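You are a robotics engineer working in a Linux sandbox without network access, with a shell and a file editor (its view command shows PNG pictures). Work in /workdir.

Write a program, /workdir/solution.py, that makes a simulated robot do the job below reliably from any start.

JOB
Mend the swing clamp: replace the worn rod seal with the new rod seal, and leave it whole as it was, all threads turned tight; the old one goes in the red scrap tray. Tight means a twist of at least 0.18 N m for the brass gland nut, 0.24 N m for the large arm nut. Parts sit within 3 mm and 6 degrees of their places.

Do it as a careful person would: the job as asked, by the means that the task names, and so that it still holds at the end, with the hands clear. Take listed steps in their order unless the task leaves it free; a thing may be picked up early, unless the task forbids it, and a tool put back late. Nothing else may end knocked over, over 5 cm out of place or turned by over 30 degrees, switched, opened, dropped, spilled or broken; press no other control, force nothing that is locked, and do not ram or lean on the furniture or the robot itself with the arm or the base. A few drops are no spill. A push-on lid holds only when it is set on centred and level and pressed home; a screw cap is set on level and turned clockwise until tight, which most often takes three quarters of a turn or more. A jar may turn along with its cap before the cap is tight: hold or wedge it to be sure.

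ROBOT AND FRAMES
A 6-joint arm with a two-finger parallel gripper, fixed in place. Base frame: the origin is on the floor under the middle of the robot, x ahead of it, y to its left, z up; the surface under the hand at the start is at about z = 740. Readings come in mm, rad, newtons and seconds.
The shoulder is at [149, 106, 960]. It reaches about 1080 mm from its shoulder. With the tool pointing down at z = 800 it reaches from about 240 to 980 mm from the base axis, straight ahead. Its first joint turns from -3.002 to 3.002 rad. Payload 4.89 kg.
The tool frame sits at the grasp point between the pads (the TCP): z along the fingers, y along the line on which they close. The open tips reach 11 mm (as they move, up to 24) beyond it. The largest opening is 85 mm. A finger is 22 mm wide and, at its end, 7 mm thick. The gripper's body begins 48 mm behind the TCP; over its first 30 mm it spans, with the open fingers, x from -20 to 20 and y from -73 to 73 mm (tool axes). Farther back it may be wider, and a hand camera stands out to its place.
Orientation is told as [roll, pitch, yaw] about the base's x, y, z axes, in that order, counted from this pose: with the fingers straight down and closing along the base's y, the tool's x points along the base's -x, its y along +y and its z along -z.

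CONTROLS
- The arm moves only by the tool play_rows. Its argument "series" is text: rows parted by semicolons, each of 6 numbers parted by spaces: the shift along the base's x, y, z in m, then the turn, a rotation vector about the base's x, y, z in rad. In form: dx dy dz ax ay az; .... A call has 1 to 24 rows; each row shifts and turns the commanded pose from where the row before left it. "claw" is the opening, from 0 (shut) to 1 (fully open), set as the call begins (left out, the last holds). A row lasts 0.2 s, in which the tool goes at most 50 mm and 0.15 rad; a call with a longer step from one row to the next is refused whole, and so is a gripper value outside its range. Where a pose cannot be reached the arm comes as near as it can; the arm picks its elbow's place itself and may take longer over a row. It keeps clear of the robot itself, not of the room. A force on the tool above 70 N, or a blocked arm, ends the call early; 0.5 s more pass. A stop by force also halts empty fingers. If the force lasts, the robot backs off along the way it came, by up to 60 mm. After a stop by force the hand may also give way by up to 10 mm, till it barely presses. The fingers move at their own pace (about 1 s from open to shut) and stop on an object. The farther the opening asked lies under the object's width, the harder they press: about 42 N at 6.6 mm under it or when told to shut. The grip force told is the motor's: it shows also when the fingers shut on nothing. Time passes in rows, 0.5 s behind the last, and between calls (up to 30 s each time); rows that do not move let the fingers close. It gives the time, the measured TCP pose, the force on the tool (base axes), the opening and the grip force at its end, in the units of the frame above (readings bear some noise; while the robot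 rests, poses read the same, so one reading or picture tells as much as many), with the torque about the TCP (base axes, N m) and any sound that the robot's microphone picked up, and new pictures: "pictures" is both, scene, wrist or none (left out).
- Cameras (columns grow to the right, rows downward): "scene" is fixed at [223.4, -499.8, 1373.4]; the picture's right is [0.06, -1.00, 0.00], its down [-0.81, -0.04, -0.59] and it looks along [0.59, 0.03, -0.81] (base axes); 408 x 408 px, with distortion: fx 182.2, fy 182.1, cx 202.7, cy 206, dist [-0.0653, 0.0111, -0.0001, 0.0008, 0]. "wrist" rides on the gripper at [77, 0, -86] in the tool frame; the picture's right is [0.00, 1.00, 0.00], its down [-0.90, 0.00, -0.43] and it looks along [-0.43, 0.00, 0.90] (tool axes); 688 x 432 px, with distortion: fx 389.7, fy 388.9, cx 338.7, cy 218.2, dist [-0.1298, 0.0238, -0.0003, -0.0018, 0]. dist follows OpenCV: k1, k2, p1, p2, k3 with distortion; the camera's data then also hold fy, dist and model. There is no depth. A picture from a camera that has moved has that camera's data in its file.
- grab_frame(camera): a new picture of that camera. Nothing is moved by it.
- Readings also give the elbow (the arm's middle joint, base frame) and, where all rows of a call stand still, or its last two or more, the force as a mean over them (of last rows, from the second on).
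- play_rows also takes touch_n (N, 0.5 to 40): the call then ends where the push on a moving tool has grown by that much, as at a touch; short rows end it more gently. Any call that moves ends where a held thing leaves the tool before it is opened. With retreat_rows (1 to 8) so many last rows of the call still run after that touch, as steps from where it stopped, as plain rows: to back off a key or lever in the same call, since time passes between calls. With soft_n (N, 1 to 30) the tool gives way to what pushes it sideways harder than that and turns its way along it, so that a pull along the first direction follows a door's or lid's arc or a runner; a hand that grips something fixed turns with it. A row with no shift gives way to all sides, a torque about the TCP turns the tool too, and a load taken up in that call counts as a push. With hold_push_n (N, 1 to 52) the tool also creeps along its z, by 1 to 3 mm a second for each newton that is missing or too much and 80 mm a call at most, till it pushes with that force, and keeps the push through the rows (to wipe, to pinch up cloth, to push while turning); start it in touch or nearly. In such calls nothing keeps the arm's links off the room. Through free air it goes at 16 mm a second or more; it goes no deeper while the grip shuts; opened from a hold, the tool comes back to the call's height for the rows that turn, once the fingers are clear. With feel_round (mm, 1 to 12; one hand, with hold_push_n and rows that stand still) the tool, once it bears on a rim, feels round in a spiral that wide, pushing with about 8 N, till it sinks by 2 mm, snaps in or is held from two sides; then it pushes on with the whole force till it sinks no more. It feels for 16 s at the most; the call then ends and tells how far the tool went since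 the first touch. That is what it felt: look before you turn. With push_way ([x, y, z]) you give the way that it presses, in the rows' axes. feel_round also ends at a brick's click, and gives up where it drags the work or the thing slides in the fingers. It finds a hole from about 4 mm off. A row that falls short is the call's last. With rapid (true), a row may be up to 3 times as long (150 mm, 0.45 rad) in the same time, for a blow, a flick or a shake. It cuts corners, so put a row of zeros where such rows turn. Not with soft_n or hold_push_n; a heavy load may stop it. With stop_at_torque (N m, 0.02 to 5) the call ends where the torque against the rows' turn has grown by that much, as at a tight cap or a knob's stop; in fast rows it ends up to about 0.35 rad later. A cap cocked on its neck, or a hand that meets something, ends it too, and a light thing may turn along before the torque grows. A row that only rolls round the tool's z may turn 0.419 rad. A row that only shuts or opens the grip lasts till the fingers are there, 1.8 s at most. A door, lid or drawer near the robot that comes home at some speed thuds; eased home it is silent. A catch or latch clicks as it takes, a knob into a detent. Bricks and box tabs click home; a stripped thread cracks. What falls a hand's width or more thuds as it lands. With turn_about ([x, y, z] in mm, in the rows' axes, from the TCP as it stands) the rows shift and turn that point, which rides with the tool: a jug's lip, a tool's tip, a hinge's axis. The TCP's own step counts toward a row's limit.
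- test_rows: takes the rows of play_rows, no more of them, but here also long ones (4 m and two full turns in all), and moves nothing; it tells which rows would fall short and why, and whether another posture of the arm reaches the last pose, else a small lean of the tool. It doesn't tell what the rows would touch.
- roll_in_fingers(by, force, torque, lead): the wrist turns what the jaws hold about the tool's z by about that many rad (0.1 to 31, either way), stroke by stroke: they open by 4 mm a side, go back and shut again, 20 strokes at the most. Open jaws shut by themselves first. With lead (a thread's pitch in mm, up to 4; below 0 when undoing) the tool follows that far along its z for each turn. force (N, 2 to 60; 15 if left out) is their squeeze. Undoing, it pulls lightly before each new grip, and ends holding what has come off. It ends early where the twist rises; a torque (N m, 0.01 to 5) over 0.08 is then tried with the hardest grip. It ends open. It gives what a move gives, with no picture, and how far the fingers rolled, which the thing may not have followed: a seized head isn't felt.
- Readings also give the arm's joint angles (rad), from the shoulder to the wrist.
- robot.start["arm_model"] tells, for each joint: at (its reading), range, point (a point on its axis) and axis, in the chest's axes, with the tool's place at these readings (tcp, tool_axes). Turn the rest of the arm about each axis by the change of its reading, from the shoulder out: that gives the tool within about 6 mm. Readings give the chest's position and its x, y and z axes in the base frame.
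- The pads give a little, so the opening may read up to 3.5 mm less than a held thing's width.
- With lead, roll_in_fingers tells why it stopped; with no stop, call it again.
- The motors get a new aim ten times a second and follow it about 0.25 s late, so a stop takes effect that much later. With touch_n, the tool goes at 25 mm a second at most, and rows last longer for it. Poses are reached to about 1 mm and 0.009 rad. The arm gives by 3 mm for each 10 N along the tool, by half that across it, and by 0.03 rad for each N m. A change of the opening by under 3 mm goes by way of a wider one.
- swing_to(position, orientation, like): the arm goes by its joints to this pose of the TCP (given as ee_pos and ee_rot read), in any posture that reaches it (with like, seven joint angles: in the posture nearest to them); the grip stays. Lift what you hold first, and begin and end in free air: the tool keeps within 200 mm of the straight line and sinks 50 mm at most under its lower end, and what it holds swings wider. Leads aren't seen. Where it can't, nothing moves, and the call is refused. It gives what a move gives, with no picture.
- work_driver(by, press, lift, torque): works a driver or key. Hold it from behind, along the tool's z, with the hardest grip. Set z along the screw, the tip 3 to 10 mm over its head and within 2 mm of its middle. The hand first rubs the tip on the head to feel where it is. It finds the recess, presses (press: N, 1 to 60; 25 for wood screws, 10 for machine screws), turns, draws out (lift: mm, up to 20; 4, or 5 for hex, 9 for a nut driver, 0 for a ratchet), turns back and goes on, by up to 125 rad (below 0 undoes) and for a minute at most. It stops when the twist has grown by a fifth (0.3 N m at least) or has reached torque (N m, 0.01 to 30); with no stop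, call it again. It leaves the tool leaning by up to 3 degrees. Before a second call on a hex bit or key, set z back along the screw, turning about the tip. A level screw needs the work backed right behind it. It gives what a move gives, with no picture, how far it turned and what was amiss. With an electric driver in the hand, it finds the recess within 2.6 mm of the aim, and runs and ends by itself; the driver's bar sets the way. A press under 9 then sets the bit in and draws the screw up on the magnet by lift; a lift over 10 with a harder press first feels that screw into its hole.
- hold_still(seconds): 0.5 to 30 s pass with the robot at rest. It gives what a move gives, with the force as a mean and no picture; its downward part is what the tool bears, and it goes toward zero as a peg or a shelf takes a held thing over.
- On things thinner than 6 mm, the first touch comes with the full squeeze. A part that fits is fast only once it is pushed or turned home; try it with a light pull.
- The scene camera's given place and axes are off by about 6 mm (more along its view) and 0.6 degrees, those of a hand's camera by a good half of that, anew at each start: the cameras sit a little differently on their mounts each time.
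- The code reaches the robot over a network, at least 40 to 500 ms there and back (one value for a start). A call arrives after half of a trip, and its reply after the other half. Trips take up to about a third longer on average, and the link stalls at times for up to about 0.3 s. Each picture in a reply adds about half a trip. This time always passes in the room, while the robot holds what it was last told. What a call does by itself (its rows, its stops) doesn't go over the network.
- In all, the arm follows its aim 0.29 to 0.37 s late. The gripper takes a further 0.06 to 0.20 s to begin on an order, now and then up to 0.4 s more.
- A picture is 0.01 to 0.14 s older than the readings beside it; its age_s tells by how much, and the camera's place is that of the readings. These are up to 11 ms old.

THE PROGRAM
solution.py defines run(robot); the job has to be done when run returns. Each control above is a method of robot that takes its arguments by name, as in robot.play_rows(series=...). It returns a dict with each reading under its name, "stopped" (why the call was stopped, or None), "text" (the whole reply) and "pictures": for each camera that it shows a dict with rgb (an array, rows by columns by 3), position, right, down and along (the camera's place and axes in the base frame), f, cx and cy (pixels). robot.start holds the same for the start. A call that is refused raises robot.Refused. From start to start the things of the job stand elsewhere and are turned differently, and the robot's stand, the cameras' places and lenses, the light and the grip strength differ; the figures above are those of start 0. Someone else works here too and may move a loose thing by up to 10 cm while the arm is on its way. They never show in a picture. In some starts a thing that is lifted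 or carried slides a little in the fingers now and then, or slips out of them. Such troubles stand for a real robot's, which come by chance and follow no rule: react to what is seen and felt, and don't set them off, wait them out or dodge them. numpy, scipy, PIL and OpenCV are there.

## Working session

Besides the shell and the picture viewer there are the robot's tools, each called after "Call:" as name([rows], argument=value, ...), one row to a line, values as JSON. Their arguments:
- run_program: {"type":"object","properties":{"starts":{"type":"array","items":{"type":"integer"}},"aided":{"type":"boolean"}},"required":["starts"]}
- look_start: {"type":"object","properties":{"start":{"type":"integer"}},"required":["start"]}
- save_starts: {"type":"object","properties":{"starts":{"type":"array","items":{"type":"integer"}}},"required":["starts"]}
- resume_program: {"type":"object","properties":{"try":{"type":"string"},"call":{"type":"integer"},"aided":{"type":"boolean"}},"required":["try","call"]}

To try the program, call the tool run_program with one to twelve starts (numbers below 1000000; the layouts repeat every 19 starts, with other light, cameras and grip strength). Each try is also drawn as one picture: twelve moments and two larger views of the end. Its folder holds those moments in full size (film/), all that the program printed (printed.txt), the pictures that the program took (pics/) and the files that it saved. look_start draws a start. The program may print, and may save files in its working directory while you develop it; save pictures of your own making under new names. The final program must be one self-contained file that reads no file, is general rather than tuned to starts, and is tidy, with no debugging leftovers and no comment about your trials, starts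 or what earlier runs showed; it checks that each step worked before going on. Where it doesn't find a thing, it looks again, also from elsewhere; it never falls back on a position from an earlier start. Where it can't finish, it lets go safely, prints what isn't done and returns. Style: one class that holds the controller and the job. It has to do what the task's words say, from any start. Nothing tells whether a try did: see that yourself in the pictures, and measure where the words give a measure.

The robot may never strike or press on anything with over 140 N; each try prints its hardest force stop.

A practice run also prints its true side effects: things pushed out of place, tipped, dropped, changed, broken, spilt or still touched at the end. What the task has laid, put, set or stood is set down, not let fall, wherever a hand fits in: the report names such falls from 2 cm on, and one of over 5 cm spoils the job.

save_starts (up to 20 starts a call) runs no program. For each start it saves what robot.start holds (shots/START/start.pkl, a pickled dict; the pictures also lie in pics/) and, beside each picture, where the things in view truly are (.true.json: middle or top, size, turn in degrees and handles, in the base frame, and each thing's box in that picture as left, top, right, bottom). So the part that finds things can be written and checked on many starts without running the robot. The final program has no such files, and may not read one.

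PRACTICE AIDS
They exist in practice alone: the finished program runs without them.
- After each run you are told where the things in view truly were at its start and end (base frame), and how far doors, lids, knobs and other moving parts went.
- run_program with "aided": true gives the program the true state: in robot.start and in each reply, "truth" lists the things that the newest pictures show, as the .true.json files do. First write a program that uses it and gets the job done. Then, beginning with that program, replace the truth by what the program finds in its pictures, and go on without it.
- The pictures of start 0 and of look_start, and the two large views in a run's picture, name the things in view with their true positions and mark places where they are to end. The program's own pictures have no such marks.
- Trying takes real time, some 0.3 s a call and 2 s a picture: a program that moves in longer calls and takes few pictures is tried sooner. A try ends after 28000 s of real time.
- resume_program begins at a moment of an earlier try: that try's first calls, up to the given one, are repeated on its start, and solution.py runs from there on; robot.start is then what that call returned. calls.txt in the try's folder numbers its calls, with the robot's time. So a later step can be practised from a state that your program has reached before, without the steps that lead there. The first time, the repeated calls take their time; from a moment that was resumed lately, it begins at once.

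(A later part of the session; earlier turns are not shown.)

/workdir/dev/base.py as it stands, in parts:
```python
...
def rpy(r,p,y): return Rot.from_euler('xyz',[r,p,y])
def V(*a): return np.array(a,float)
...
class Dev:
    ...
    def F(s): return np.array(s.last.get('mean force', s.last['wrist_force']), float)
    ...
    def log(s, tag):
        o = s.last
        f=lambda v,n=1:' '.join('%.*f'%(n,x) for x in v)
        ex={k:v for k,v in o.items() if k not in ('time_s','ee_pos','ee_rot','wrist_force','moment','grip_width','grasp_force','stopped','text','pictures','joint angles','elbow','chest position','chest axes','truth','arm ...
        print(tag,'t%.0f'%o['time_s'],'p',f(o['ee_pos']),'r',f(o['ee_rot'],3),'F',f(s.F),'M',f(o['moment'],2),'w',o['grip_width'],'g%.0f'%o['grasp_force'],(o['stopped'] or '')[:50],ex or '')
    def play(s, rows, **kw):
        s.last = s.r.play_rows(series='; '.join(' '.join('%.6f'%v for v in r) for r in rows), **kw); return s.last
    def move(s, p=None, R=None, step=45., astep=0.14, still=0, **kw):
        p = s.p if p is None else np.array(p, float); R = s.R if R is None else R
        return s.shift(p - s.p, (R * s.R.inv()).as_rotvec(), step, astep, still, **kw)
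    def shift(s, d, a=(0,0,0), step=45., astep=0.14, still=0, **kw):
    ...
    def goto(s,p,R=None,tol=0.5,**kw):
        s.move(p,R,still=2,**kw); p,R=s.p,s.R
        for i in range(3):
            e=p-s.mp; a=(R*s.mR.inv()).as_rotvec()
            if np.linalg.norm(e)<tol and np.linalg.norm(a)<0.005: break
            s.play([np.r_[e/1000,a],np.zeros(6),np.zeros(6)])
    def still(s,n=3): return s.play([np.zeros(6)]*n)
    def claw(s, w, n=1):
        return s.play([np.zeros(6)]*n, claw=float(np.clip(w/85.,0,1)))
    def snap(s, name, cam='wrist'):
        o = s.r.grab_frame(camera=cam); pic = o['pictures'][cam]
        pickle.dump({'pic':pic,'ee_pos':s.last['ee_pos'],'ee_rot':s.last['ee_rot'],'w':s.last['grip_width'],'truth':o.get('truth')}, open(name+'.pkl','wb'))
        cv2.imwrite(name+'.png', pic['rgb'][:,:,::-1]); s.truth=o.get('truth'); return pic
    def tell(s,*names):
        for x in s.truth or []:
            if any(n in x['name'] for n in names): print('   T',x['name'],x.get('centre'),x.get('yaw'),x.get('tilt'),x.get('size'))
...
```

```bash
cd /workdir; ls runs; for f in dev/geofit*.py; do echo "== $f"; wc -l $f; done; cat $(ls dev/geofit*.py | head -1)
```

```text
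002_start1
003_start0
004_start0
005_start0
006_start0
007_start0
008_start0
009_start0
010_start0
011_start0
012_start0
013_start0
014_start0
== dev/geofit.py
97 dev/geofit.py
== dev/geofit2.py
116 dev/geofit2.py
== dev/geofit3.py
123 dev/geofit3.py
import numpy as np, cv2, sys
sys.path.insert(0,'/workdir/dev')
from geo import *
from scipy.optimize import least_squares
from scipy.ndimage import map_coordinates
def circle(cx,cy,r,z,n=32):
    a=np.arange(n)*2*np.pi/n
    return np.c_[cx+r*np.cos(a),cy+r*np.sin(a),np.full(n,z)], np.c_[-np.sin(a),np.cos(a),0*a]
def rect(cx,cy,hx,hy,r,z,nx=16,ny=16):
    P=[];T=[]
    for s in (1,-1):
        t=np.linspace(-1,1,nx); P.append(np.c_[cx+t*(hx-r),np.full(nx,cy+s*hy),np.full(nx,z)]); T.append(np.tile([-s,0,0],(nx,1)))
        t=np.linspace(-1,1,ny); P.append(np.c_[np.full(ny,cx+s*hx),cy+t*(hy-r),np.full(ny,z)]); T.append(np.tile([0,s,0],(ny,1)))
    return np.vstack(P),np.vstack(T).astype(float)
def sil(cx,cy,r,z0,z1,eye,n=8):
    d=eye[:2]-[cx,cy];L=np.linalg.norm(d);a=np.arctan2(d[1],d[0]);b=np.arccos(min(1,r/L))
    z=np.linspace(z0,z1,n)
    P=np.vstack([np.c_[np.full(n,cx+r*np.cos(a+s*b)),np.full(n,cy+r*np.sin(a+s*b)),z] for s in (1,-1)])
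    return P,np.tile([0,0,1.],(2*n,1))
def hidden(P,eye,solids):
    out=np.zeros(len(P),bool);D=eye-P
    for cx,cy,hx,hy,r,z0,z1 in solids:
        t0=(z0+.3-P[:,2])/D[:,2];t1=(z1-.3-P[:,2])/D[:,2];a=np.maximum(np.minimum(t0,t1),0);b=np.minimum(np.maximum(t0,t1),1)
        t=a[:,None]+(b-a)[:,None]*np.linspace(0,1,14)
        qx=np.abs(P[:,:1]+t*D[:,:1]-cx)-hx+r;qy=np.abs(P[:,1:2]+t*D[:,1:2]-cy)-hy+r
        sd=np.hypot(np.maximum(qx,0),np.maximum(qy,0))+np.minimum(np.maximum(qx,qy),0)-r
        out|=(b>a)&(sd.min(1)<-0.5)
    return out
G=dict(bx=-23.5,bhx=70.5,bhy=72,bz=8,fhx=25,fhy=60,fz=66,fr=19,phx=25,phy=60,pz=84,pr=10,pr2=5,postx=-70,postr=11,postz=116,shaft=6,rod=9,thr=5,stud=4,study=46,
       ax=-35,ahx=50,ahy=15,az=143,sq=6.5,nr=11.5,nh=4,nz=102,Nr=15.5,Nh=5,Nz=163,lx=-44,lhx=6,lhy=34,sr=18,si=10,sz=78,rodz=153,studz=92)
def model(g,state,eye):
    E={'base':rect(g['bx'],0,g['bhx'],g['bhy'],5,g['bz'],24,24),'label':rect(g['lx'],0,g['lhx'],g['lhy'],2,g['bz'],3,12),'shaft':sil(g['postx'],0,g['shaft'],20,100,eye),'post':sil(g['postx'],0,g['postr'],g['postz']-6,g['postz']-2,eye,3),'posttop':circle(g['postx'],0,g['postr']-1,g['postz'])}
    S=[(-23.5,0,70,72,2,0,8),(0,0,30,30,30,8,54),(0,0,25,60,12,54,66),(-70,0,7,7,7,8,108),(-70,0,11,11,11,108,116),(0,0,9,9,9,66,126),(0,0,7,7,3,126,141),(0,0,5,5,5,141,153),(40,0,14,22,0,20,36)]
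    E['rod']=sil(0,0,g['rod'],90,122,eye)
    for s in (1,-1): S.append((0,46*s,4,4,4,66,92))
    if 'p' in state:
        E['plate']=rect(0,0,g['phx'],g['phy'],15,g['pz'],6,24); S.append((0,0,25,60,12,66,84)); E['ph']=circle(0,0,g['pr'],g['pz'])
        for s in (1,-1):
            if 'b' in state:
                E['nut%d'%s]=circle(0,46*s,g['nr'],g['nz']);E['nuth%d'%s]=circle(0,46*s,g['nh'],g['nz'],16);S.append((0,46*s,12,12,12,84,102))
            else: E['ph%d'%s]=circle(0,s*g['study'],g['pr2'],g['pz'],16)
    else:
        E['flange']=rect(0,0,g['fhx'],g['fhy'],15,g['fz'],6,24)
        for s in (1,-1): E['stud%d'%s]=sil(0,s*g['study'],g['stud'],70,88,eye)
        if 's' in state: E['seal']=sil(0,0,g['sr'],68,76,eye,4);S.append((0,0,18,18,18,66,78));E['si']=circle(0,0,g['si'],78)
        else: E['rec']=circle(0,0,g['fr'],g['fz'])
    if 'a' in state:
        E['arm']=rect(g['ax'],0,g['ahx'],g['ahy'],9,g['az'],24,5);S.append((-35,0,50,15,8,126,143))
        if 'n' in state: E['N']=circle(0,0,g['Nr'],g['Nz']);E['Nh']=circle(0,0,g['Nh'],g['Nz'],16);S.append((0,0,16,16,16,143,163))
        else: E['sq']=rect(0,0,g['sq'],g['sq'],1.5,143,6,6)
    if 'n' not in state: E['thr']=sil(0,0,g['thr'],144,151,eye,4);E['tip']=circle(0,0,g['thr']-1,g['rodz'],16)
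    return E,S
def search(img,u,n,L):
    s=np.arange(-L-1,L+1.01,.5);t=np.c_[-n[:,1],n[:,0]]
    prof=0
    for k in (-1,0,1):
        q=(u[:,None]+s[None,:,None]*n[:,None]+k*t[:,None]).astype(np.float32)
        prof=prof+cv2.remap(img,q[...,0],q[...,1],cv2.INTER_CUBIC)/3
    g=np.linalg.norm(prof[:,2:]-prof[:,:-2],axis=2);s=s[1:-1]
    pk=(g[:,1:-1]>=g[:,:-2])&(g[:,1:-1]>=g[:,2:])
    i=np.argmax(g[:,1:-1]*pk*np.exp(-(s[1:-1]/L)**2),1)+1;r=np.arange(len(u))
    a,b,c=g[r,i-1],g[r,i],g[r,i+1]
    return s[i]+.25*(a-c)/np.minimum(a-2*b+c,-1e-6), b*pk[r,i-1]
views=[('003_start0/c%d'%i,'pban') for i in range(8)]+[('006_start0/b0','pba')]+[('006_start0/b%d'%i,'pb') for i in (1,2,3)]+[('008_start0/b1','p')]+[('008_start0/b%d'%i,'s') for i in (2,3,4,5)]+[('009_start0/b%d'%i,'') for i in (2,3,4)]
C=np.array([790,-220,740.])
D=[load(n)['pic'] for n,_ in views]
I=[cv2.GaussianBlur(np.sqrt(p['rgb'].astype(np.float32)/255),(0,0),.6) for p in D]
keys=list(G);G.update(bx=-24,bhx=72,bhy=74,bz=10,postx=-73,postz=120,ax=-36,rodz=154);v=np.r_[-.5,1.7,-8,-.003,.001,.003,[G[k] for k in keys]];v0=v.copy()
def pts(v,i):
    g=dict(zip(keys,v[6:]));eye=cam(D[i],v[:6])[0]-C;E,S=model(g,views[i][1],eye)
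    return np.vstack([e[0] for e in E.values()]),np.vstack([e[1] for e in E.values()]),S,eye,sum([[k]*len(e[0]) for k,e in E.items()],[])
for it,L in enumerate((5,4,4,3,3,2.5,2,2,2)):
    M=[]
    for i in range(len(D)):
        P,T,S,eye,nm=pts(v,i);u=proj(D[i],P+C,v[:6]);t=proj(D[i],P+C+T*.1,v[:6])-u;t/=np.linalg.norm(t,axis=1)[:,None];n=np.c_[-t[:,1],t[:,0]]
        ok=~hidden(P,eye,S)&(u[:,0]>10)&(u[:,0]<678)&(u[:,1]>10)&(u[:,1]<422)&((u[:,1]<262)|(np.abs(u[:,0]-341)<118))
        s,w=search(I[i],u,n,L);ok&=w>0.03
        M.append((ok,n[ok],(u+n*s[:,None])[ok],np.array(nm)[ok]))
    def f(v):
        return np.concatenate([((proj(D[i],pts(v,i)[0][ok]+C,v[:6])-m)*n).sum(1) for i,(ok,n,m,_) in enumerate(M)])
    h=np.r_[1,1,1,.005,.005,.005,np.ones(len(keys))]
    r0=f(v);J=np.array([(f(v+.01*h*e)-r0)/.01 for e in np.eye(len(v))]).T;dx=np.zeros(len(v))
    for _ in range(15):
        res=r0+J@dx;w=1/(1+(res/max(.35,L/6))**2);dx=-np.linalg.solve(J.T@(w[:,None]*J)+np.eye(len(v))*.5,J.T@(w*r0))
    v=v+dx*h
    class r: fun=res
    print(L,np.round(v[:6],4).tolist(),np.median(np.abs(r.fun)).round(3))
print({k:round(float(x),2) for k,x in zip(keys,v[6:])})
k=0
for i,(ok,n,m,nm) in enumerate(M): print(views[i][0][-3:],'%.2f'%np.median(np.abs(r.fun[k:k+len(n)])),end=' ');k+=len(n)
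np.save('/workdir/dev/off0.npy',v[:6])
ims=[]
for i in (0,6,8,13):
    im=cv2.resize(D[i]['rgb'][:,:,::-1],None,fx=3,fy=3,interpolation=cv2.INTER_CUBIC);ok=M[i][0]
    for q in proj(D[i],pts(v,i)[0][ok]+C,v[:6]): cv2.circle(im,tuple(np.round((q+.5)*3-.5).astype(int)),1,(0,0,255),-1)
    ims.append(im[:1000,640:1440])
cv2.imwrite('/workdir/pics/m.png',np.hstack(ims)[:, :])
```

```bash
cd /workdir; cat dev/geofit3.py | sed -n 1,123p | diff - dev/geofit.py | head -120; cat dev/e9.py dev/e10.py; cat shots/0/pics/*wrist*.true.json 2>/dev/null | head -60; ls shots/0 shots/0/pics
```

```text
23c23
<         t0=(z0+.3-P[:,2])/D[:,2];t1=(z1-1.5-P[:,2])/D[:,2];a=np.maximum(np.minimum(t0,t1),0);b=np.minimum(np.maximum(t0,t1),1)
---
>         t0=(z0+.3-P[:,2])/D[:,2];t1=(z1-.3-P[:,2])/D[:,2];a=np.maximum(np.minimum(t0,t1),0);b=np.minimum(np.maximum(t0,t1),1)
30c30
<        ax=-35,ahx=50,ahy=15,az=143,sq=6.5,nr=11.5,nh=4,nz=102,Nr=15.5,Nh=5.3,Nz=163,lx=-44,lhx=6,lhy=34,sr=18,si=10,sz=78,rodz=153,studz=92)
---
>        ax=-35,ahx=50,ahy=15,az=143,sq=6.5,nr=11.5,nh=4,nz=102,Nr=15.5,Nh=5,Nz=163,lx=-44,lhx=6,lhy=34,sr=18,si=10,sz=78,rodz=153,studz=92)
33c33
<     S=[(-23.5,0,70,72,2,0,8),(0,0,30,30,30,8,54),(0,0,24.5,59,12,54,66),(-70,0,7,7,7,8,108),(-70,0,11,11,11,108,116),(0,0,9,9,9,66,126),(0,0,7,7,3,126,141),(0,0,5,5,5,141,153),(40,0,14,22,0,20,36)]
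---
>     S=[(-23.5,0,70,72,2,0,8),(0,0,30,30,30,8,54),(0,0,25,60,12,54,66),(-70,0,7,7,7,8,108),(-70,0,11,11,11,108,116),(0,0,9,9,9,66,126),(0,0,7,7,3,126,141),(0,0,5,5,5,141,153),(40,0,14,22,0,20,36)]
37c37
<         E['plate']=rect(0,0,g['phx'],g['phy'],15,g['pz'],6,24); S.append((0,0,24,59,12,66,84)); E['ph']=circle(0,0,g['pr'],g['pz'])
---
>         E['plate']=rect(0,0,g['phx'],g['phy'],15,g['pz'],6,24); S.append((0,0,25,60,12,66,84)); E['ph']=circle(0,0,g['pr'],g['pz'])
66,73c66
< 
< HOME=np.diag([-1.,1,-1]);MOUNT=Rot.from_rotvec([-0.3483,-0.3489,1.5431]).as_matrix()
< def fix(d,mode):
<     p=dict(d['pic']);T=Rot.from_euler('xyz',d['ee_rot']).as_matrix()@HOME;c,A=cam(p)
<     if mode=='both': A=T@MOUNT
<     p['position']=d['ee_pos']+A@MOUNT.T@np.array([77,0,-86.5]);p['right'],p['down'],p['along']=A.T
<     return p
< D=[fix(load(n),sys.argv[2]) for n,_ in views]
---
> D=[load(n)['pic'] for n,_ in views]
75,78c68
< G.update(ox=0,oy=0,oyaw=0,df=0,dcx=0,dcy=0,dk=0);keys=list(G);G.update(bx=-24,bhx=72,bhy=74,bz=10,postx=-73,postz=120,ax=-36,rodz=154);v=np.r_[-.5,1.7,-8,-.003,.001,.003,[G[k] for k in keys]];v0=v.copy()
< def PI(v,i):
<     g=dict(zip(keys,v[6:]));p=dict(D[i]);p['f']+=g['df']*FR;p['fy']+=g['df']*FR;p['cx']+=g['dcx']*FR;p['cy']+=g['dcy']*FR;p['dist']=p['dist']+np.array([g['dk']*.005*FR,0,0,0,0]);return p
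< FR=float(sys.argv[1])
---
> keys=list(G);G.update(bx=-24,bhx=72,bhy=74,bz=10,postx=-73,postz=120,ax=-36,rodz=154);v=np.r_[-.5,1.7,-8,-.003,.001,.003,[G[k] for k in keys]];v0=v.copy()
81,82c71,72
<     return np.vstack([e[0] for e in E.values()])@Rot.from_rotvec([0,0,g['oyaw']*.005]).as_matrix().T+[g['ox'],g['oy'],0],np.vstack([e[1] for e in E.values()]),S,eye,sum([[k]*len(e[0]) for k,e in E.items()],[])
< for it,L in enumerate((5,5,4,4,4,3,3,3,2.5,2,2,2)):
---
>     return np.vstack([e[0] for e in E.values()]),np.vstack([e[1] for e in E.values()]),S,eye,sum([[k]*len(e[0]) for k,e in E.items()],[])
> for it,L in enumerate((5,4,4,3,3,2.5,2,2,2)):
85,86c75,76
<         P,T,S,eye,nm=pts(v,i);u=proj(PI(v,i),P+C,v[:6]);t=proj(PI(v,i),P+C+T*.1,v[:6])-u;t/=np.linalg.norm(t,axis=1)[:,None];n=np.c_[-t[:,1],t[:,0]]
<         ok=~hidden(P-[v[6+keys.index('ox')],v[6+keys.index('oy')],0],eye,S)&(u[:,0]>10)&(u[:,0]<678)&(u[:,1]>10)&(u[:,1]<422)&((u[:,1]<262)|(np.abs(u[:,0]-341)<118))
---
>         P,T,S,eye,nm=pts(v,i);u=proj(D[i],P+C,v[:6]);t=proj(D[i],P+C+T*.1,v[:6])-u;t/=np.linalg.norm(t,axis=1)[:,None];n=np.c_[-t[:,1],t[:,0]]
>         ok=~hidden(P,eye,S)&(u[:,0]>10)&(u[:,0]<678)&(u[:,1]>10)&(u[:,1]<422)&((u[:,1]<262)|(np.abs(u[:,0]-341)<118))
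90c80
<         return np.concatenate([((proj(PI(v,i),pts(v,i)[0][ok]+C,v[:6])-m)*n).sum(1) for i,(ok,n,m,_) in enumerate(M)])
---
>         return np.concatenate([((proj(D[i],pts(v,i)[0][ok]+C,v[:6])-m)*n).sum(1) for i,(ok,n,m,_) in enumerate(M)])
101,106d90
< 
< print()
< for i,(ok,n,m,nm) in enumerate(M):
<     P=pts(v,i)[0][ok]+C
<     fr=lambda o:((proj(PI(v,i),P+o,v[:6])-m)*n).sum(1)
<     q=least_squares(fr,np.zeros(3),loss='cauchy',f_scale=.3);print(views[i][0][-3:],np.round(q.x,2),'%.2f'%np.median(np.abs(q.fun)),end='; ')
111c95
<     for q in proj(PI(v,i),pts(v,i)[0][ok]+C,v[:6]): cv2.circle(im,tuple(np.round((q+.5)*3-.5).astype(int)),1,(0,0,255),-1)
---
>     for q in proj(D[i],pts(v,i)[0][ok]+C,v[:6]): cv2.circle(im,tuple(np.round((q+.5)*3-.5).astype(int)),1,(0,0,255),-1)
113,122d96
< cv2.imwrite('/workdir/pics/m.png',np.hstack(ims)[:, :])
< ims=[]
< for i in (4,10,15):
<     im=cv2.resize(D[i]['rgb'][:,:,::-1],None,fx=3,fy=3,interpolation=cv2.INTER_CUBIC);ok,n,m,nm=M[i]
<     im=(255*(im/255.)**.7).astype(np.uint8)
<     U=proj(PI(v,i),pts(v,i)[0][ok]+C,v[:6])
<     for q,nn,mm in zip(U,n,m):
<         e=(mm-q)@nn; a=np.round((q+.5)*3-.5).astype(int); b=np.round((q+nn*e*6+.5)*3-.5).astype(int)
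<         cv2.line(im,tuple(a),tuple(b),(255,0,0),1);cv2.circle(im,tuple(a),1,(0,0,255),-1)
<     ims.append(im[:950,780:1580])
def run(robot):
    d = Dev(robot)
    C = V(790,-220,0.); Z=np.zeros(6); A=1.5; N=C+[0,46,0]
    d.shift([0,0,10],still=2); d.move(None,rpy(0,0,-1.571+A/2))
    u=lambda yaw: V(np.cos(yaw),np.sin(yaw),0)*3.5
    y=-1.571+A/2
    d.goto(N+[0,0,864]-u(y),tol=1.2); d.snap('a'); d.tell('brass')
    d.move(N+[0,0,848]-u(y),step=1,touch_n=2); d.log('touch'); d.snap('a2'); d.tell('brass')
    d.shift([0,0,-2.5],still=3); d.log('press')
    for j in range(3):
        d.move(np.r_[(N-u(y-0.5))[:2],d.p[2]-0.1],rpy(0,0,y-0.5),still=3); y-=0.5; d.log('turn')
        d.shift([0,0,6],still=3); d.log('  pull'); ok=d.F[2]<-3; d.shift([0,0,-6],still=3); d.log('  back')
    if not ok: return
    d.shift([0,0,2.5]); d.claw(33); d.move(N+[0,0,858],rpy(0,0,-1.571+A/2))
    def mz(n=3): 
        return np.mean([d.still(1)['moment'][2] for i in range(n)])
    for k in range(40):
        dz=1.25*A/6.283
        d.claw(0)
        if k<0: d.shift([0,0,-2.5])
        d.shift([0,0,-dz],[0,0,-A],astep=0.38 if k<20 else 0.1,still=2,stop_at_torque=0.12)
        if d.last['stopped']: d.log('s%d'%k); print(d.last['text'][-300:]); break
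        if k<0:
            d.log('s%d'%k); d.shift([0,0,6.5],still=3); d.log('  pull'); d.shift([0,0,-4])
        elif k%4==0: d.log('s%d'%k)
        d.claw(33); d.shift([0,0,0],[0,0,A],astep=0.38)
    d.snap('b'); d.tell('brass')
    for j in range(14):
        d.shift([0,0,0],[0,0,-0.02],still=2); m=mz(); print('yaw %.3f cmd %.3f Mz %.2f w %.1f'%(d.last['ee_rot'][2],d.R.as_euler('xyz')[2],m,d.last['grip_width']),d.last.get('sound',''))
        if m>0.45: break
    d.snap('c'); d.tell('brass')
    d.claw(33); d.snap('d'); d.tell('brass')
def run(robot):
    d = Dev(robot); d.log('start'); print(robot.start['text'][-200:]); d.snap('a'); d.tell('brass')
{"time_s": 0.0, "things": [{"name": "new rod seal", "centre": [806.0, -373.0, 749.0], "size": [36.0, 36.0, 18.0], "yaw": 136.0, "tilt": 0, "foot_top_z": [740.0, 758.0], "box": [233, 283, 262, 312]}, {"name": "gland plate", "centre": [790.0, -220.0, 815.0], "size": [120.0, 50.0, 18.0], "yaw": -90.0, "tilt": 0, "foot_top_z": [806.0, 824.0], "box": [313, 299, 421, 343]}, {"name": "clamp arm", "centre": [755.0, -220.0, 871.0], "size": [30.0, 100.0, 23.0], "yaw": -90.0, "tilt": 0, "foot_top_z": [860.0, 883.0], "box": [354, 289, 390, 368]}, {"name": "brass gland nut", "centre": [790.0, -174.0, 833.0], "size": [24.0, 24.0, 18.0], "yaw": -90.0, "tilt": 0, "foot_top_z": [824.0, 842.0], "box": [397, 321, 420, 344]}, {"name": "brass gland nut", "centre": [790.0, -266.0, 833.0], "size": [24.0, 24.0, 18.0], "yaw": -90.0, "tilt": 0, "foot_top_z": [824.0, 842.0], "box": [315, 322, 337, 346]}, {"name": "large arm nut", "centre": [790.0, -220.0, 893.0], "size": [32.0, 32.0, 20.0], "yaw": -90.0, "tilt": 0, "foot_top_z": [883.0, 903.0], "box": [354, 359, 388, 392]}, {"name": "scrap", "top": [810.0, 20.0, 744.0], "size": [124.0, 94.0], "yaw":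 -90.0}]}shots/0:
pics
start.pkl

shots/0/pics:
000_scene.json
000_scene.png
000_scene.true.json
000_wrist.json
000_wrist.png
000_wrist.true.json
```

```bash
cd /workdir; cat dev/e4.py dev/e6.py dev/e7.py dev/e8.py; ls runs/011_start0 runs/003_start0
```

```text
def run(robot):
    d = Dev(robot)
    C = V(790,-220,0.)
    d.move(C+[0,0,1000],rpy(0,0,-2.7),claw=46/85)
    d.goto(C+[0,0,910],step=15); d.log('at')
    for k in range(12):
        d.claw(0)
        if k==0:
            for j in range(8):
                d.shift([0,0,0],[0,0,0.02],still=2); d.log('  loosen')
            a=4.8-0.16
        else: a=4.8
        d.shift([0,0,1.5*4.8/6.283],[0,0,a],astep=0.4,still=2); d.log('stroke%d'%k)
        d.shift([0,0,2.5],still=3); d.log('  pull')
        if d.F[2]>-2.5: break
        d.shift([0,0,-2.5]); d.claw(44); d.shift([0,0,0],[0,0,-4.8],astep=0.4)
    d.snap('n0'); d.tell('large')
    d.shift([0,0,25],step=5,still=3); d.log('lift'); d.snap('n1'); d.tell('large')
    d.move(None,rpy(0,0,0),astep=0.4)
    d.put(C[:2]+[-150,80],740+26)
    d.claw(85)
    d.view(C+[0,0,880],170,rpy(0,0,0),name='b0'); d.tell('large')
    d.claw(46)
    d.goto(C+[-35,0,940]); d.goto(C+[-35,0,889],step=15); d.snap('arm0'); d.claw(0); d.log('arm'); d.snap('arm1')
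    for j in range(5):
        d.shift([0,0,8],step=4,still=3); d.log('  lift')
    d.snap('arm2'); d.tell('clamp arm')
    d.put(C[:2]+[-185,0],740+29)
    d.claw(85)
    d.view(C+[0,0,870],170,rpy(0,0,0),name='b1'); d.tell('clamp arm')
    d.view(C+[0,0,860],200,rpy(0,-0.7,1.57),name='b2')
    d.view(C+[0,0,860],200,rpy(0,-0.7,0.6),name='b3')
    d.view(C+[-150,30,750],220,rpy(0,-0.5,1.57),name='b4')
    d.move(np.r_[d.p[:2],1000]); d.move(C+[-50,0,1000],rpy(0,0,0))
def run(robot):
    d = Dev(robot)
    C = V(790,-220,0.)
    Z=np.zeros(6)
    A=1.5
    for side,spot in ((1,[-150,130]),):
        N=C+[0,46*side,0]
        d.move(N+[0,0,960],rpy(0,0,-1.571-A/2),claw=34/85)
        d.goto(N+[0,0,900],tol=1.2); d.goto(N+[0,0,858],step=10,tol=1.2); d.log('at')
        for k in range(40):
            dz=1.25*A/6.283
            d.play([Z]*4+[[0,0,dz/4000,0,0,A/4]]*4+[[0,0,0.004,0,0,0]]+[Z]*3,claw=0); d.p=d.p+[0,0,dz+4]; d.R=rpy(0,0,A)*d.R
            d.log('s%d'%k)
            if d.F[2]>-2: break
            d.play([[0,0,-0.004,0,0,0]]+[Z]*3+[[0,0,0,0,0,-A/4]]*4,claw=33/85); d.p=d.p+[0,0,-4]; d.R=rpy(0,0,-A)*d.R
        d.shift([0,0,25],step=5,still=3); d.log('lift')
        d.shift([0,0,60]); d.move(None,rpy(0,0,-1.571),astep=0.4); d.snap('n%d'%(side+2))
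        d.put(C[:2]+spot,740+27,w=40)
    d.claw(85)
    d.view(C+[0,0,840],190,rpy(0,0,0),name='b1'); d.tell('brass')
    d.move(C+[0,-35,980],rpy(0,0,1.571),claw=62/85)
    d.goto(C+[0,-35,900],tol=1.2); d.move(C+[0,-35,829],step=4,touch_n=4); d.log('at'); d.snap('p0')
    d.claw(0); d.log('shut'); d.snap('p1')
    for j in range(4):
        d.shift([0,0,[3,7,20,70][j]],step=4,still=3); d.log('  lift')
    d.snap('p2'); d.tell('plate')
    d.put(C[:2]+[-100,-200],740+23,w=62)
    d.snap('p3'); d.tell('plate')
    d.claw(85)
    d.view(C+[0,0,820],190,rpy(0,0,0),name='b2'); d.tell('worn','seal')
    d.view(C+[0,0,825],200,rpy(0,-0.7,0.7),name='b3')
    d.view(C+[0,0,825],200,rpy(0,-0.7,1.57),name='b4')
    d.view(C+[0,0,825],200,rpy(0,-0.7,-0.7),name='b5')
    d.move(np.r_[d.p[:2],1000]); d.move(C+[-50,0,1000],rpy(0,0,0))
def run(robot):
    d = Dev(robot)
    C = V(790,-220,0.)
    d.move(C+[0,0,960],rpy(0,0,-1.571),claw=44/85)
    d.goto(C+[0,0,900],tol=1.2); d.move(C+[0,0,829],step=2,touch_n=3); d.log('vertical'); d.snap('v')
    d.move(C+[0,0,960])
    th=np.radians(30)
    R=rpy(0,-th,-1.571)
    d.move(C+[0,7,960],R); d.goto(C+[0,7,900],tol=1.2); d.move(C+[0,7,833],step=3,touch_n=3); d.log('lean'); d.snap('s0')
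    d.claw(0); d.log('shut'); d.snap('s1')
    for j in range(7):
        d.shift([0,0,[2,3,4,5,10,30,50][j]],step=4,still=3); d.log('  lift')
    d.snap('s2'); d.tell('worn')
    d.move([810,20,940]); d.move([810,20,800]); d.move([810,20,760],step=2,touch_n=3); d.log('tray'); d.claw(46); d.move([810,20,900]); d.snap('s3'); d.tell('worn')
    d.claw(85)
    d.view(C+[0,0,820],190,rpy(0,0,0),name='b2')
    d.view(C+[0,0,825],200,rpy(0,-0.7,0.7),name='b3')
    d.view(C+[0,0,825],200,rpy(0,-0.3,-1.57),name='b4')
    d.move(np.r_[d.p[:2],1000]); d.move(C+[-50,0,1000],rpy(0,0,0))
def run(robot):
    d = Dev(robot)
    C = V(790,-220,0.)
    Z=np.zeros(6)
    th=np.radians(30)
    S=V(806,-373,0)
    R=rpy(0,-th,0)
    d.move(S+[-7,0,950],R,claw=50/85); d.goto(S+[-7,0,820],tol=1.2); d.snap('g0'); d.move(S+[-7,0,773.6],step=5,still=2); d.snap('g1'); d.claw(0); d.log('seal'); d.snap('g2')
    d.move(S+[-7,0,950]); d.move(C+[0,7,950],rpy(0,-th,-1.571)); d.goto(C+[0,7,935],tol=1.2); d.snap('g3'); d.tell('new')
    d.move(C+[0,7,828],step=3,touch_n=4); d.log('in'); d.snap('g4'); d.tell('new')
    d.shift([0,0,-4],still=3); d.log('press'); d.shift([0,0,4]); d.claw(44); d.move(C+[0,7,960])
    # plate
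    P=V(689.4,-385.2,0)
    d.move(P+[0,35,960],rpy(0,0,-1.571),claw=64/85); d.goto(P+[0,35,820],tol=1.2); d.snap('p0'); d.move(P+[0,35,764.5],step=5,still=2); d.claw(0); d.log('plate'); d.snap('p1')
    d.move(P+[0,35,930]); d.goto(C+[0,35,930],tol=1.2); d.snap('p2'); d.tell('plate')
    d.move(C+[0,35,824],step=3,touch_n=4); d.log('in'); d.snap('p3'); d.tell('plate','new')
    d.shift([0,0,-4],still=3); d.log('press'); d.shift([0,0,4]); d.claw(60); d.move(C+[0,35,960])
    # brass nut
    A=1.5
    B=V(639.3,-89.7,0); N=C+[0,46,0]
    d.move(B+[0,0,900],rpy(0,0,-1.571),claw=40/85); d.goto(B+[0,0,810],tol=1.2); d.snap('n0'); d.move(B+[0,0,767],step=5,still=2); d.claw(0); d.log('nut'); d.snap('n1')
    d.move(B+[0,0,930]); d.move(N+[0,0,930],rpy(0,0,-1.571+A/2)); d.goto(N+[0,0,870],tol=1.2); d.snap('n2'); d.tell('brass')
    d.move(N+[0,0,850],step=2,touch_n=3); d.log('touch'); d.snap('n3'); d.tell('brass')
    d.shift([0,0,-2.5],still=3); d.log('press')
    d.shift([0,0,-0.3],[0,0,-A],astep=0.38,still=3); d.log('turn')
    d.shift([0,0,5],still=3); d.log('pull'); d.shift([0,0,-5],still=3); d.log('back')
runs/003_start0:
c0.pkl
c0.png
c1.pkl
c1.png
c2.pkl
c2.png
c3.pkl
c3.png
c4.pkl
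c4.png
c5.pkl
c5.png
c6.pkl
c6.png
c7.pkl
c7.png
calls.txt
card0.pkl
card0.png
card1.pkl
card1.png
card2.pkl
card2.png
film
film.png
pics
printed.txt
solution.py
v0.pkl
v0.png

runs/011_start0:
calls.txt
film
film.png
g0.pkl
g0.png
g1.pkl
g1.png
g2.pkl
g2.png
g3.pkl
g3.png
g4.pkl
g4.png
n0.pkl
n0.png
n1.pkl
n1.png
n2.pkl
n2.png
n3.pkl
n3.png
p0.pkl
p0.png
p1.pkl
p1.png
p2.pkl
p2.png
p3.pkl
p3.png
pics
printed.txt
solution.py
```

```bash
cd /workdir; cat dev/mont.py dev/crop.py; python dev/mont.py pics/m.png 3 0.8 runs/011_start0/{g0,g2,g3,p0,p1,p2,n0,n1,n2}.png; python dev/mont.py pics/m2.png 3 0.8 runs/003_start0/{v0,c0,c1,c2,c3,c4,c5,c6,c7}.png
```

```text
import sys,cv2,numpy as np
out,cols,scale=sys.argv[1],int(sys.argv[2]),float(sys.argv[3])
ims=[]
for f in sys.argv[4:]:
    im=cv2.imread(f)
    if im is None: continue
    im=cv2.resize(im,None,fx=scale,fy=scale,interpolation=cv2.INTER_CUBIC if scale>1 else cv2.INTER_AREA)
    cv2.putText(im,'/'.join(f.split('/')[-2:])[:-4],(4,14),0,0.45,(255,255,0),1,cv2.LINE_AA);ims.append(im)
h=max(i.shape[0] for i in ims);w=max(i.shape[1] for i in ims)
ims=[cv2.copyMakeBorder(i,0,h-i.shape[0],0,w-i.shape[1],0) for i in ims]
while len(ims)%cols: ims.append(ims[0]*0)
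cv2.imwrite(out,np.vstack([np.hstack(ims[i:i+cols]) for i in range(0,len(ims),cols)]))
import sys,cv2,numpy as np
out,cols,scale=sys.argv[1],int(sys.argv[2]),float(sys.argv[3]); x0,y0,x1,y1=map(int,sys.argv[4].split(','))
ims=[]
for f in sys.argv[5:]:
    im=cv2.imread(f)[y0:y1,x0:x1]
    im=cv2.resize(im,None,fx=scale,fy=scale,interpolation=cv2.INTER_CUBIC)
    im=(255*(im/255.)**0.7).astype(np.uint8)
    cv2.putText(im,'/'.join(f.split('/')[-2:])[:-4],(4,14),0,0.45,(255,255,0),1,cv2.LINE_AA);ims.append(im)
while len(ims)%cols: ims.append(ims[0]*0)
cv2.imwrite(out,np.vstack([np.hstack(ims[i:i+cols]) for i in range(0,len(ims),cols)]))
```

View /workdir/pics/m.png

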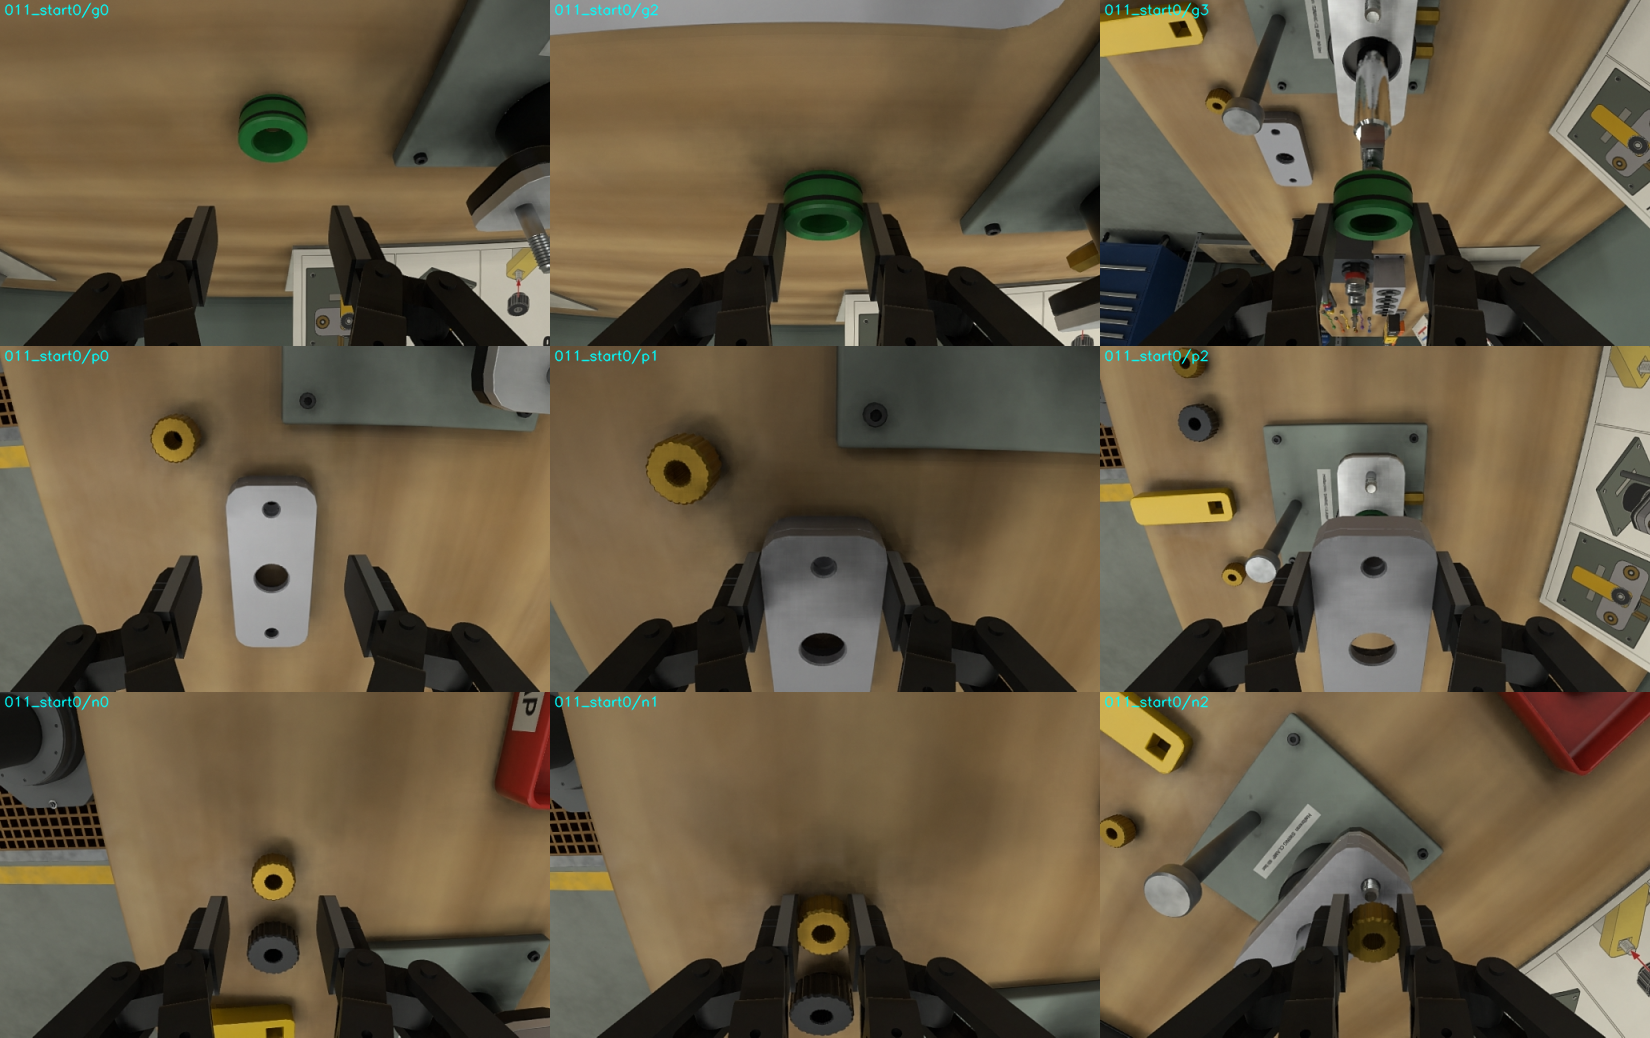

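View /workdir/pics/m2.png

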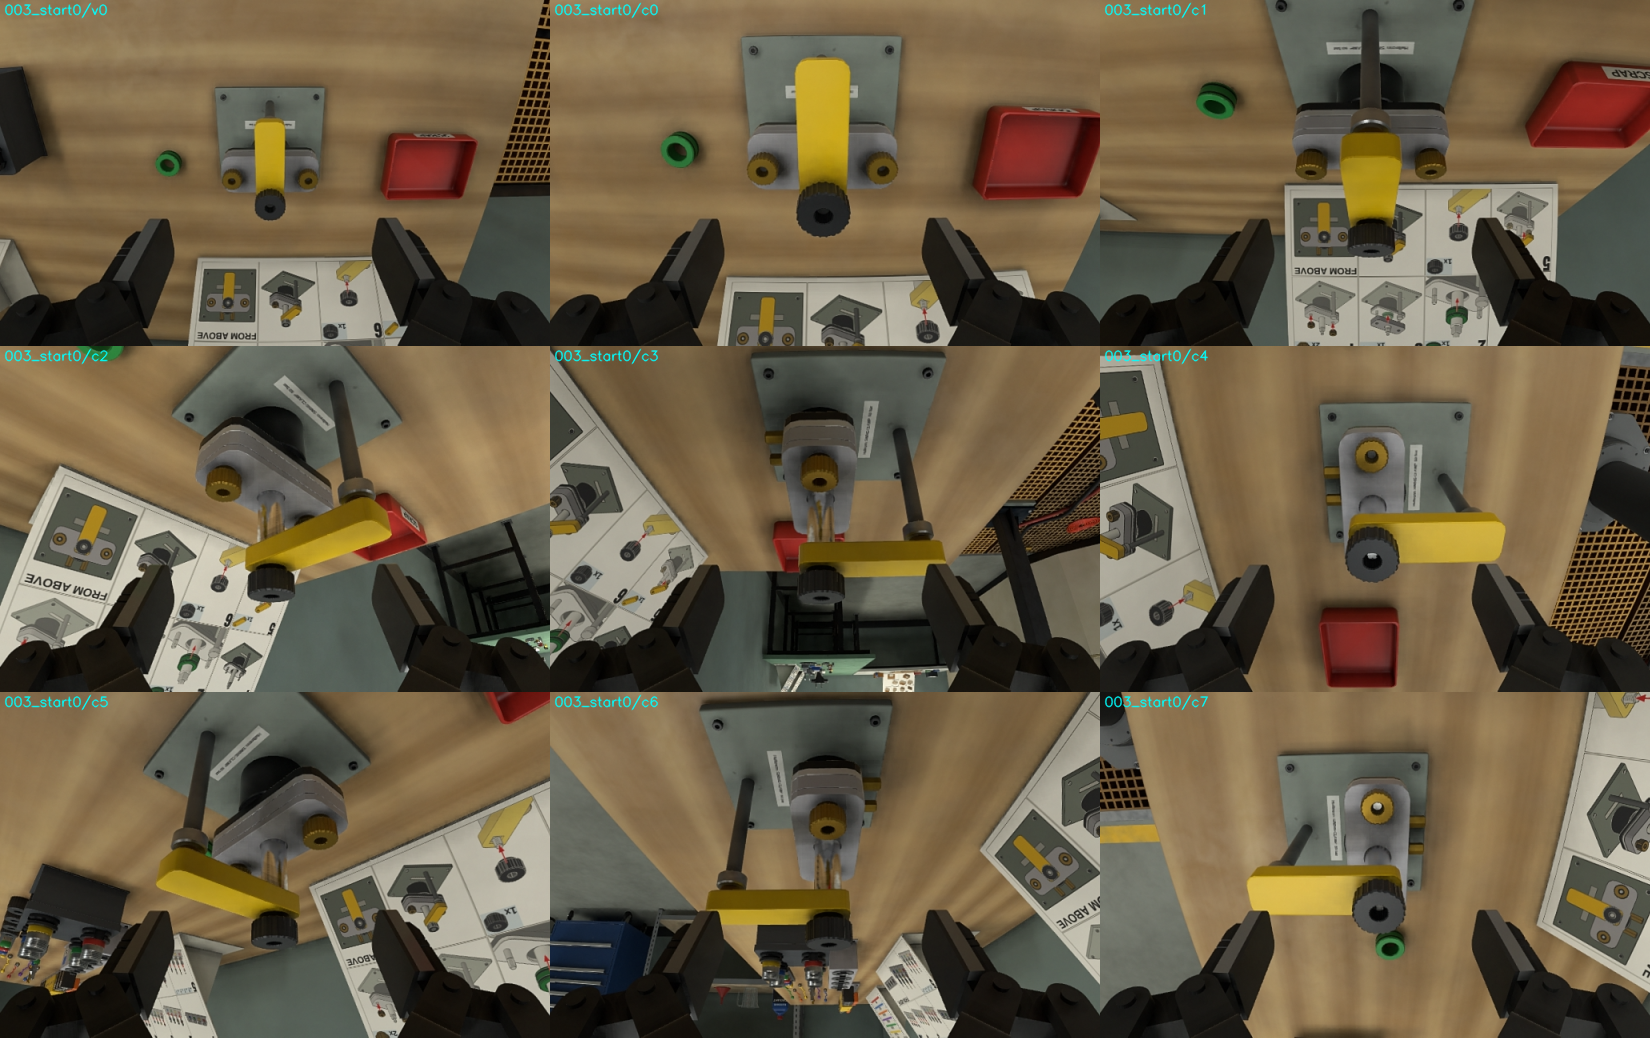

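```bash
cd /workdir; cat > dev/e11.py <<'EOF'
def run(robot):
    d = Dev(robot)
    C = V(790,-220,0.)
    Z=np.zeros(6); A=1.5; N=C+[0,46,0]; dz=1.25*A/6.283
    d.move(N+[0,0,960],rpy(0,0,-1.571-A/2),claw=34/85)
    d.goto(N+[0,0,900],tol=1.2); d.goto(N+[0,0,853],step=10,tol=1.2); d.log('at')
    for k in range(40):
        d.play([Z]*4+[[0,0,dz/4000,0,0,A/4]]*4+[[0,0,0.004,0,0,0]]+[Z]*3,claw=0); d.p=d.p+[0,0,dz+4]; d.R=rpy(0,0,A)*d.R
        if k<2 or k>20: d.log('s%d'%k)
        if d.F[2]>-2: break
        d.play([[0,0,-0.004,0,0,0]]+[Z]*3+[[0,0,0,0,0,-A/4]]*4,claw=33/85); d.p=d.p+[0,0,-4]; d.R=rpy(0,0,-A)*d.R
    d.shift([0,0,10],step=5,still=3); d.log('lift'); d.snap('a'); d.tell('brass')
    top=d.p.copy()
    for off in (0,1,2,3,4):
        d.move(top+[off,0,0],still=2); d.move(top+[off,0,-20],step=1,touch_n=2); d.log('touch %d'%off)
        d.shift([0,0,-2.5],still=3); d.log('  press'); d.move(top+[off,0,0])
    d.move(top,still=2); d.move(top+[0,0,-20],step=1,touch_n=2); d.shift([0,0,-2.5],still=3); d.log('press'); d.snap('b'); d.tell('brass')
    for j in range(3):
        d.shift([0,0,-0.1],[0,0,-0.5],still=3); d.log('turn')
        d.shift([0,0,6.5],still=3); d.log('  pull'); ok=d.F[2]<-3; d.shift([0,0,-6.5],still=3); d.log('  back')
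    d.snap('c'); d.tell('brass')
    if not ok: return
    d.shift([0,0,2.5]); d.claw(33); d.shift([0,0,0],[0,0,A],astep=0.38)
    def mz(n=3): 
        return np.mean([d.still(1)['moment'][2] for i in range(n)])
    for k in range(40):
        d.claw(0)
        d.shift([0,0,-dz],[0,0,-A],astep=0.38 if k<18 else 0.1,still=2,stop_at_torque=0.12)
        if d.last['stopped']: d.log('s%d'%k); print(d.last['text'][-300:]); break
        if k%4==0: d.log('s%d'%k)
        d.claw(33); d.shift([0,0,0],[0,0,A],astep=0.38)
    d.snap('d'); d.tell('brass')
    for j in range(20):
        d.shift([0,0,0],[0,0,-0.03],still=2); m=mz(); print('yaw %.3f cmd %.3f Mz %.2f w %.1f'%(d.last['ee_rot'][2],d.R.as_euler('xyz')[2],m,d.last['grip_width']),d.last.get('sound',''))
        if m>1.2: break
    d.snap('e'); d.tell('brass')
    d.claw(33); d.snap('f'); d.tell('brass')
EOF
cat dev/base.py dev/e11.py > solution.py
```

```text
(no output)
```

Call:
resume_program(try="runs/006_start0", call=113, aided=true)

```text
start 0: the program ran to its end; ended at 740 s after 272 calls; force stops 0; side effects: none; picture: runs/015_start0/film.png
truly, at the start (base frame, mm): new rod seal middle [806.0, -373.0, 749.0], turned 136.0 degrees; gland plate middle [790.0, -220.0, 815.0], turned -90.0 degrees; clamp arm middle [755.0, -220.0, 871.0], turned -90.0 degrees; brass gland nut middle [790.0, -174.0, 833.0], turned -90.0 degrees; brass gland nut middle [790.0, -266.0, 833.0], turned -90.0 degrees; large arm nut middle [790.0, -220.0, 893.0], turned -90.0 degrees; scrap top [810.0, 20.0, 744.0], turned -90.0 degrees
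truly, at the end (base frame, mm): new rod seal middle [806.0, -373.0, 749.0], turned 136.0 degrees; gland plate middle [790.0, -220.0, 815.0], turned -90.0 degrees; clamp arm middle [604.0, -220.0, 748.0], turned -90.0 degrees; brass gland nut middle [790.0, -174.0, 833.0], turned -60.0 degrees; brass gland nut middle [790.0, -266.0, 833.0], turned -90.0 degrees; large arm nut middle [639.0, -140.0, 750.0], turned 157.0 degrees; scrap top [810.0, 20.0, 744.0], turned -90.0 degrees; red scrap tray middle [810.0, 20.0, 755.0], turned -90.0 degrees; leaflet middle [1088.0, -140.0, 873.0], turned -90.0 degrees; red-ringed chuck middle [765.0, -605.0, 803.0], turned -90.0 degrees; yellow-ringed chuck middle [685.0, -605.0, 803.0], turned 0.0 degrees
.0 M -0.01 -0.03 -0.02 w 22.0 g42  
  back t451 p 789.1 -175.1 863.4 r 0.004 -0.007 -2.326 F -7.6 1.5 -0.7 M 0.03 0.12 0.03 w 22.0 g42  
   T brass gland nut [790.0, -174.0, 840.0] -111.0 0 [24.0, 24.0, 18.0]
   T brass gland nut [790.0, -266.0, 833.0] -90.0 0 [24.0, 24.0, 18.0]
s0 t460 p 789.8 -174.5 863.8 r 0.000 0.000 -2.327 F -0.2 -0.0 0.0 M 0.01 -0.01 -0.02 w 22.1 g42  
s4 t489 p 789.9 -174.2 862.4 r 0.005 -0.004 -2.327 F 0.2 0.2 2.7 M 0.03 0.00 0.02 w 22.0 g42  
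s8 t518 p 789.5 -174.5 860.6 r 0.005 -0.003 -2.328 F -0.1 0.1 -0.1 M -0.02 -0.03 0.02 w 22.0 g42  
s12 t546 p 789.9 -174.2 858.8 r 0.005 0.000 -2.329 F -0.1 2.9 0.3 M -0.04 -0.03 0.02 w 21.9 g42  
s16 t574 p 789.5 -174.5 857.8 r 0.005 -0.004 -2.327 F -0.4 0.8 2.6 M 0.04 0.05 0.02 w 21.9 g42  
s20 t609 p 790.0 -174.4 856.9 r 0.001 0.000 -2.326 F 0.2 0.5 0.0 M -0.01 -0.04 -0.02 w 22.0 g42  
s23 t634 p 790.0 -174.3 856.8 r 0.005 -0.002 -1.022 F 1.0 -0.1 0.0 M 0.00 0.04 -0.13 w 21.9 g42 stopped in row 4: the torque grew by the amount as 
.567, 0.609]
elbow: [326.7, -109.6, 1274.8]
joints allow a turn about the tool's z of: [2.443, -3.665]
chest position: [-0.0, -0.0, 960.1]
chest axes: [[1.0, 0.0, 0.0], [0.0, 1.0, 0.0], [0.0, 0.0, 1.0]]
stopped in row 4: the torque grew by the amount asked; the commanded pose is now the measured one
   T brass gland nut [790.0, -174.0, 833.0] -36.0 0 [24.0, 24.0, 18.0]
   T brass gland nut [790.0, -266.0, 833.0] -90.0 0 [24.0, 24.0, 18.0]
yaw -1.045 cmd -1.052 Mz 0.05 w 21.9 
yaw -1.077 cmd -1.082 Mz 0.01 w 21.9 
yaw -1.103 cmd -1.112 Mz 0.08 w 22.1 
yaw -1.138 cmd -1.142 Mz 0.11 w 22.1 
yaw -1.166 cmd -1.172 Mz 0.15 w 22.1 
yaw -1.197 cmd -1.202 Mz 0.12 w 22.1 
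yaw -1.225 cmd -1.232 Mz 0.10 w 22.1 
yaw -1.255 cmd -1.262 Mz 0.16 w 22.1 
yaw -1.281 cmd -1.292 Mz 0.17 w 22.1 
yaw -1.311 cmd -1.322 Mz 0.22 w 22.1 
yaw -1.342 cmd -1.352 Mz 0.26 w 22.1 
yaw -1.370 cmd -1.382 Mz 0.21 w 22.1 
yaw -1.398 cmd -1.412 Mz 0.28 w 22.1 
yaw -1.431 cmd -1.442 Mz 0.30 w 22.8 
yaw -1.459 cmd -1.472 Mz 0.30 w 22.8 
yaw -1.487 cmd -1.502 Mz 0.27 w 22.8 
yaw -1.521 cmd -1.532 Mz 0.26 w 23.1 
yaw -1.552 cmd -1.562 Mz 0.23 w 23.1 
yaw -1.582 cmd -1.592 Mz 0.25 w 23.1 
yaw -1.609 cmd -1.622 Mz 0.24 w 23.1 
   T brass gland nut [790.0, -174.0, 833.0] -60.0 0 [24.0, 24.0, 18.0]
   T brass gland nut [790.0, -266.0, 833.0] -90.0 0 [24.0, 24.0, 18.0]
   T brass gland nut [790.0, -174.0, 833.0] -60.0 0 [24.0, 24.0, 18.0]
   T brass gland nut [790.0, -266.0, 833.0] -90.0 0 [24.0, 24.0, 18.0]
```

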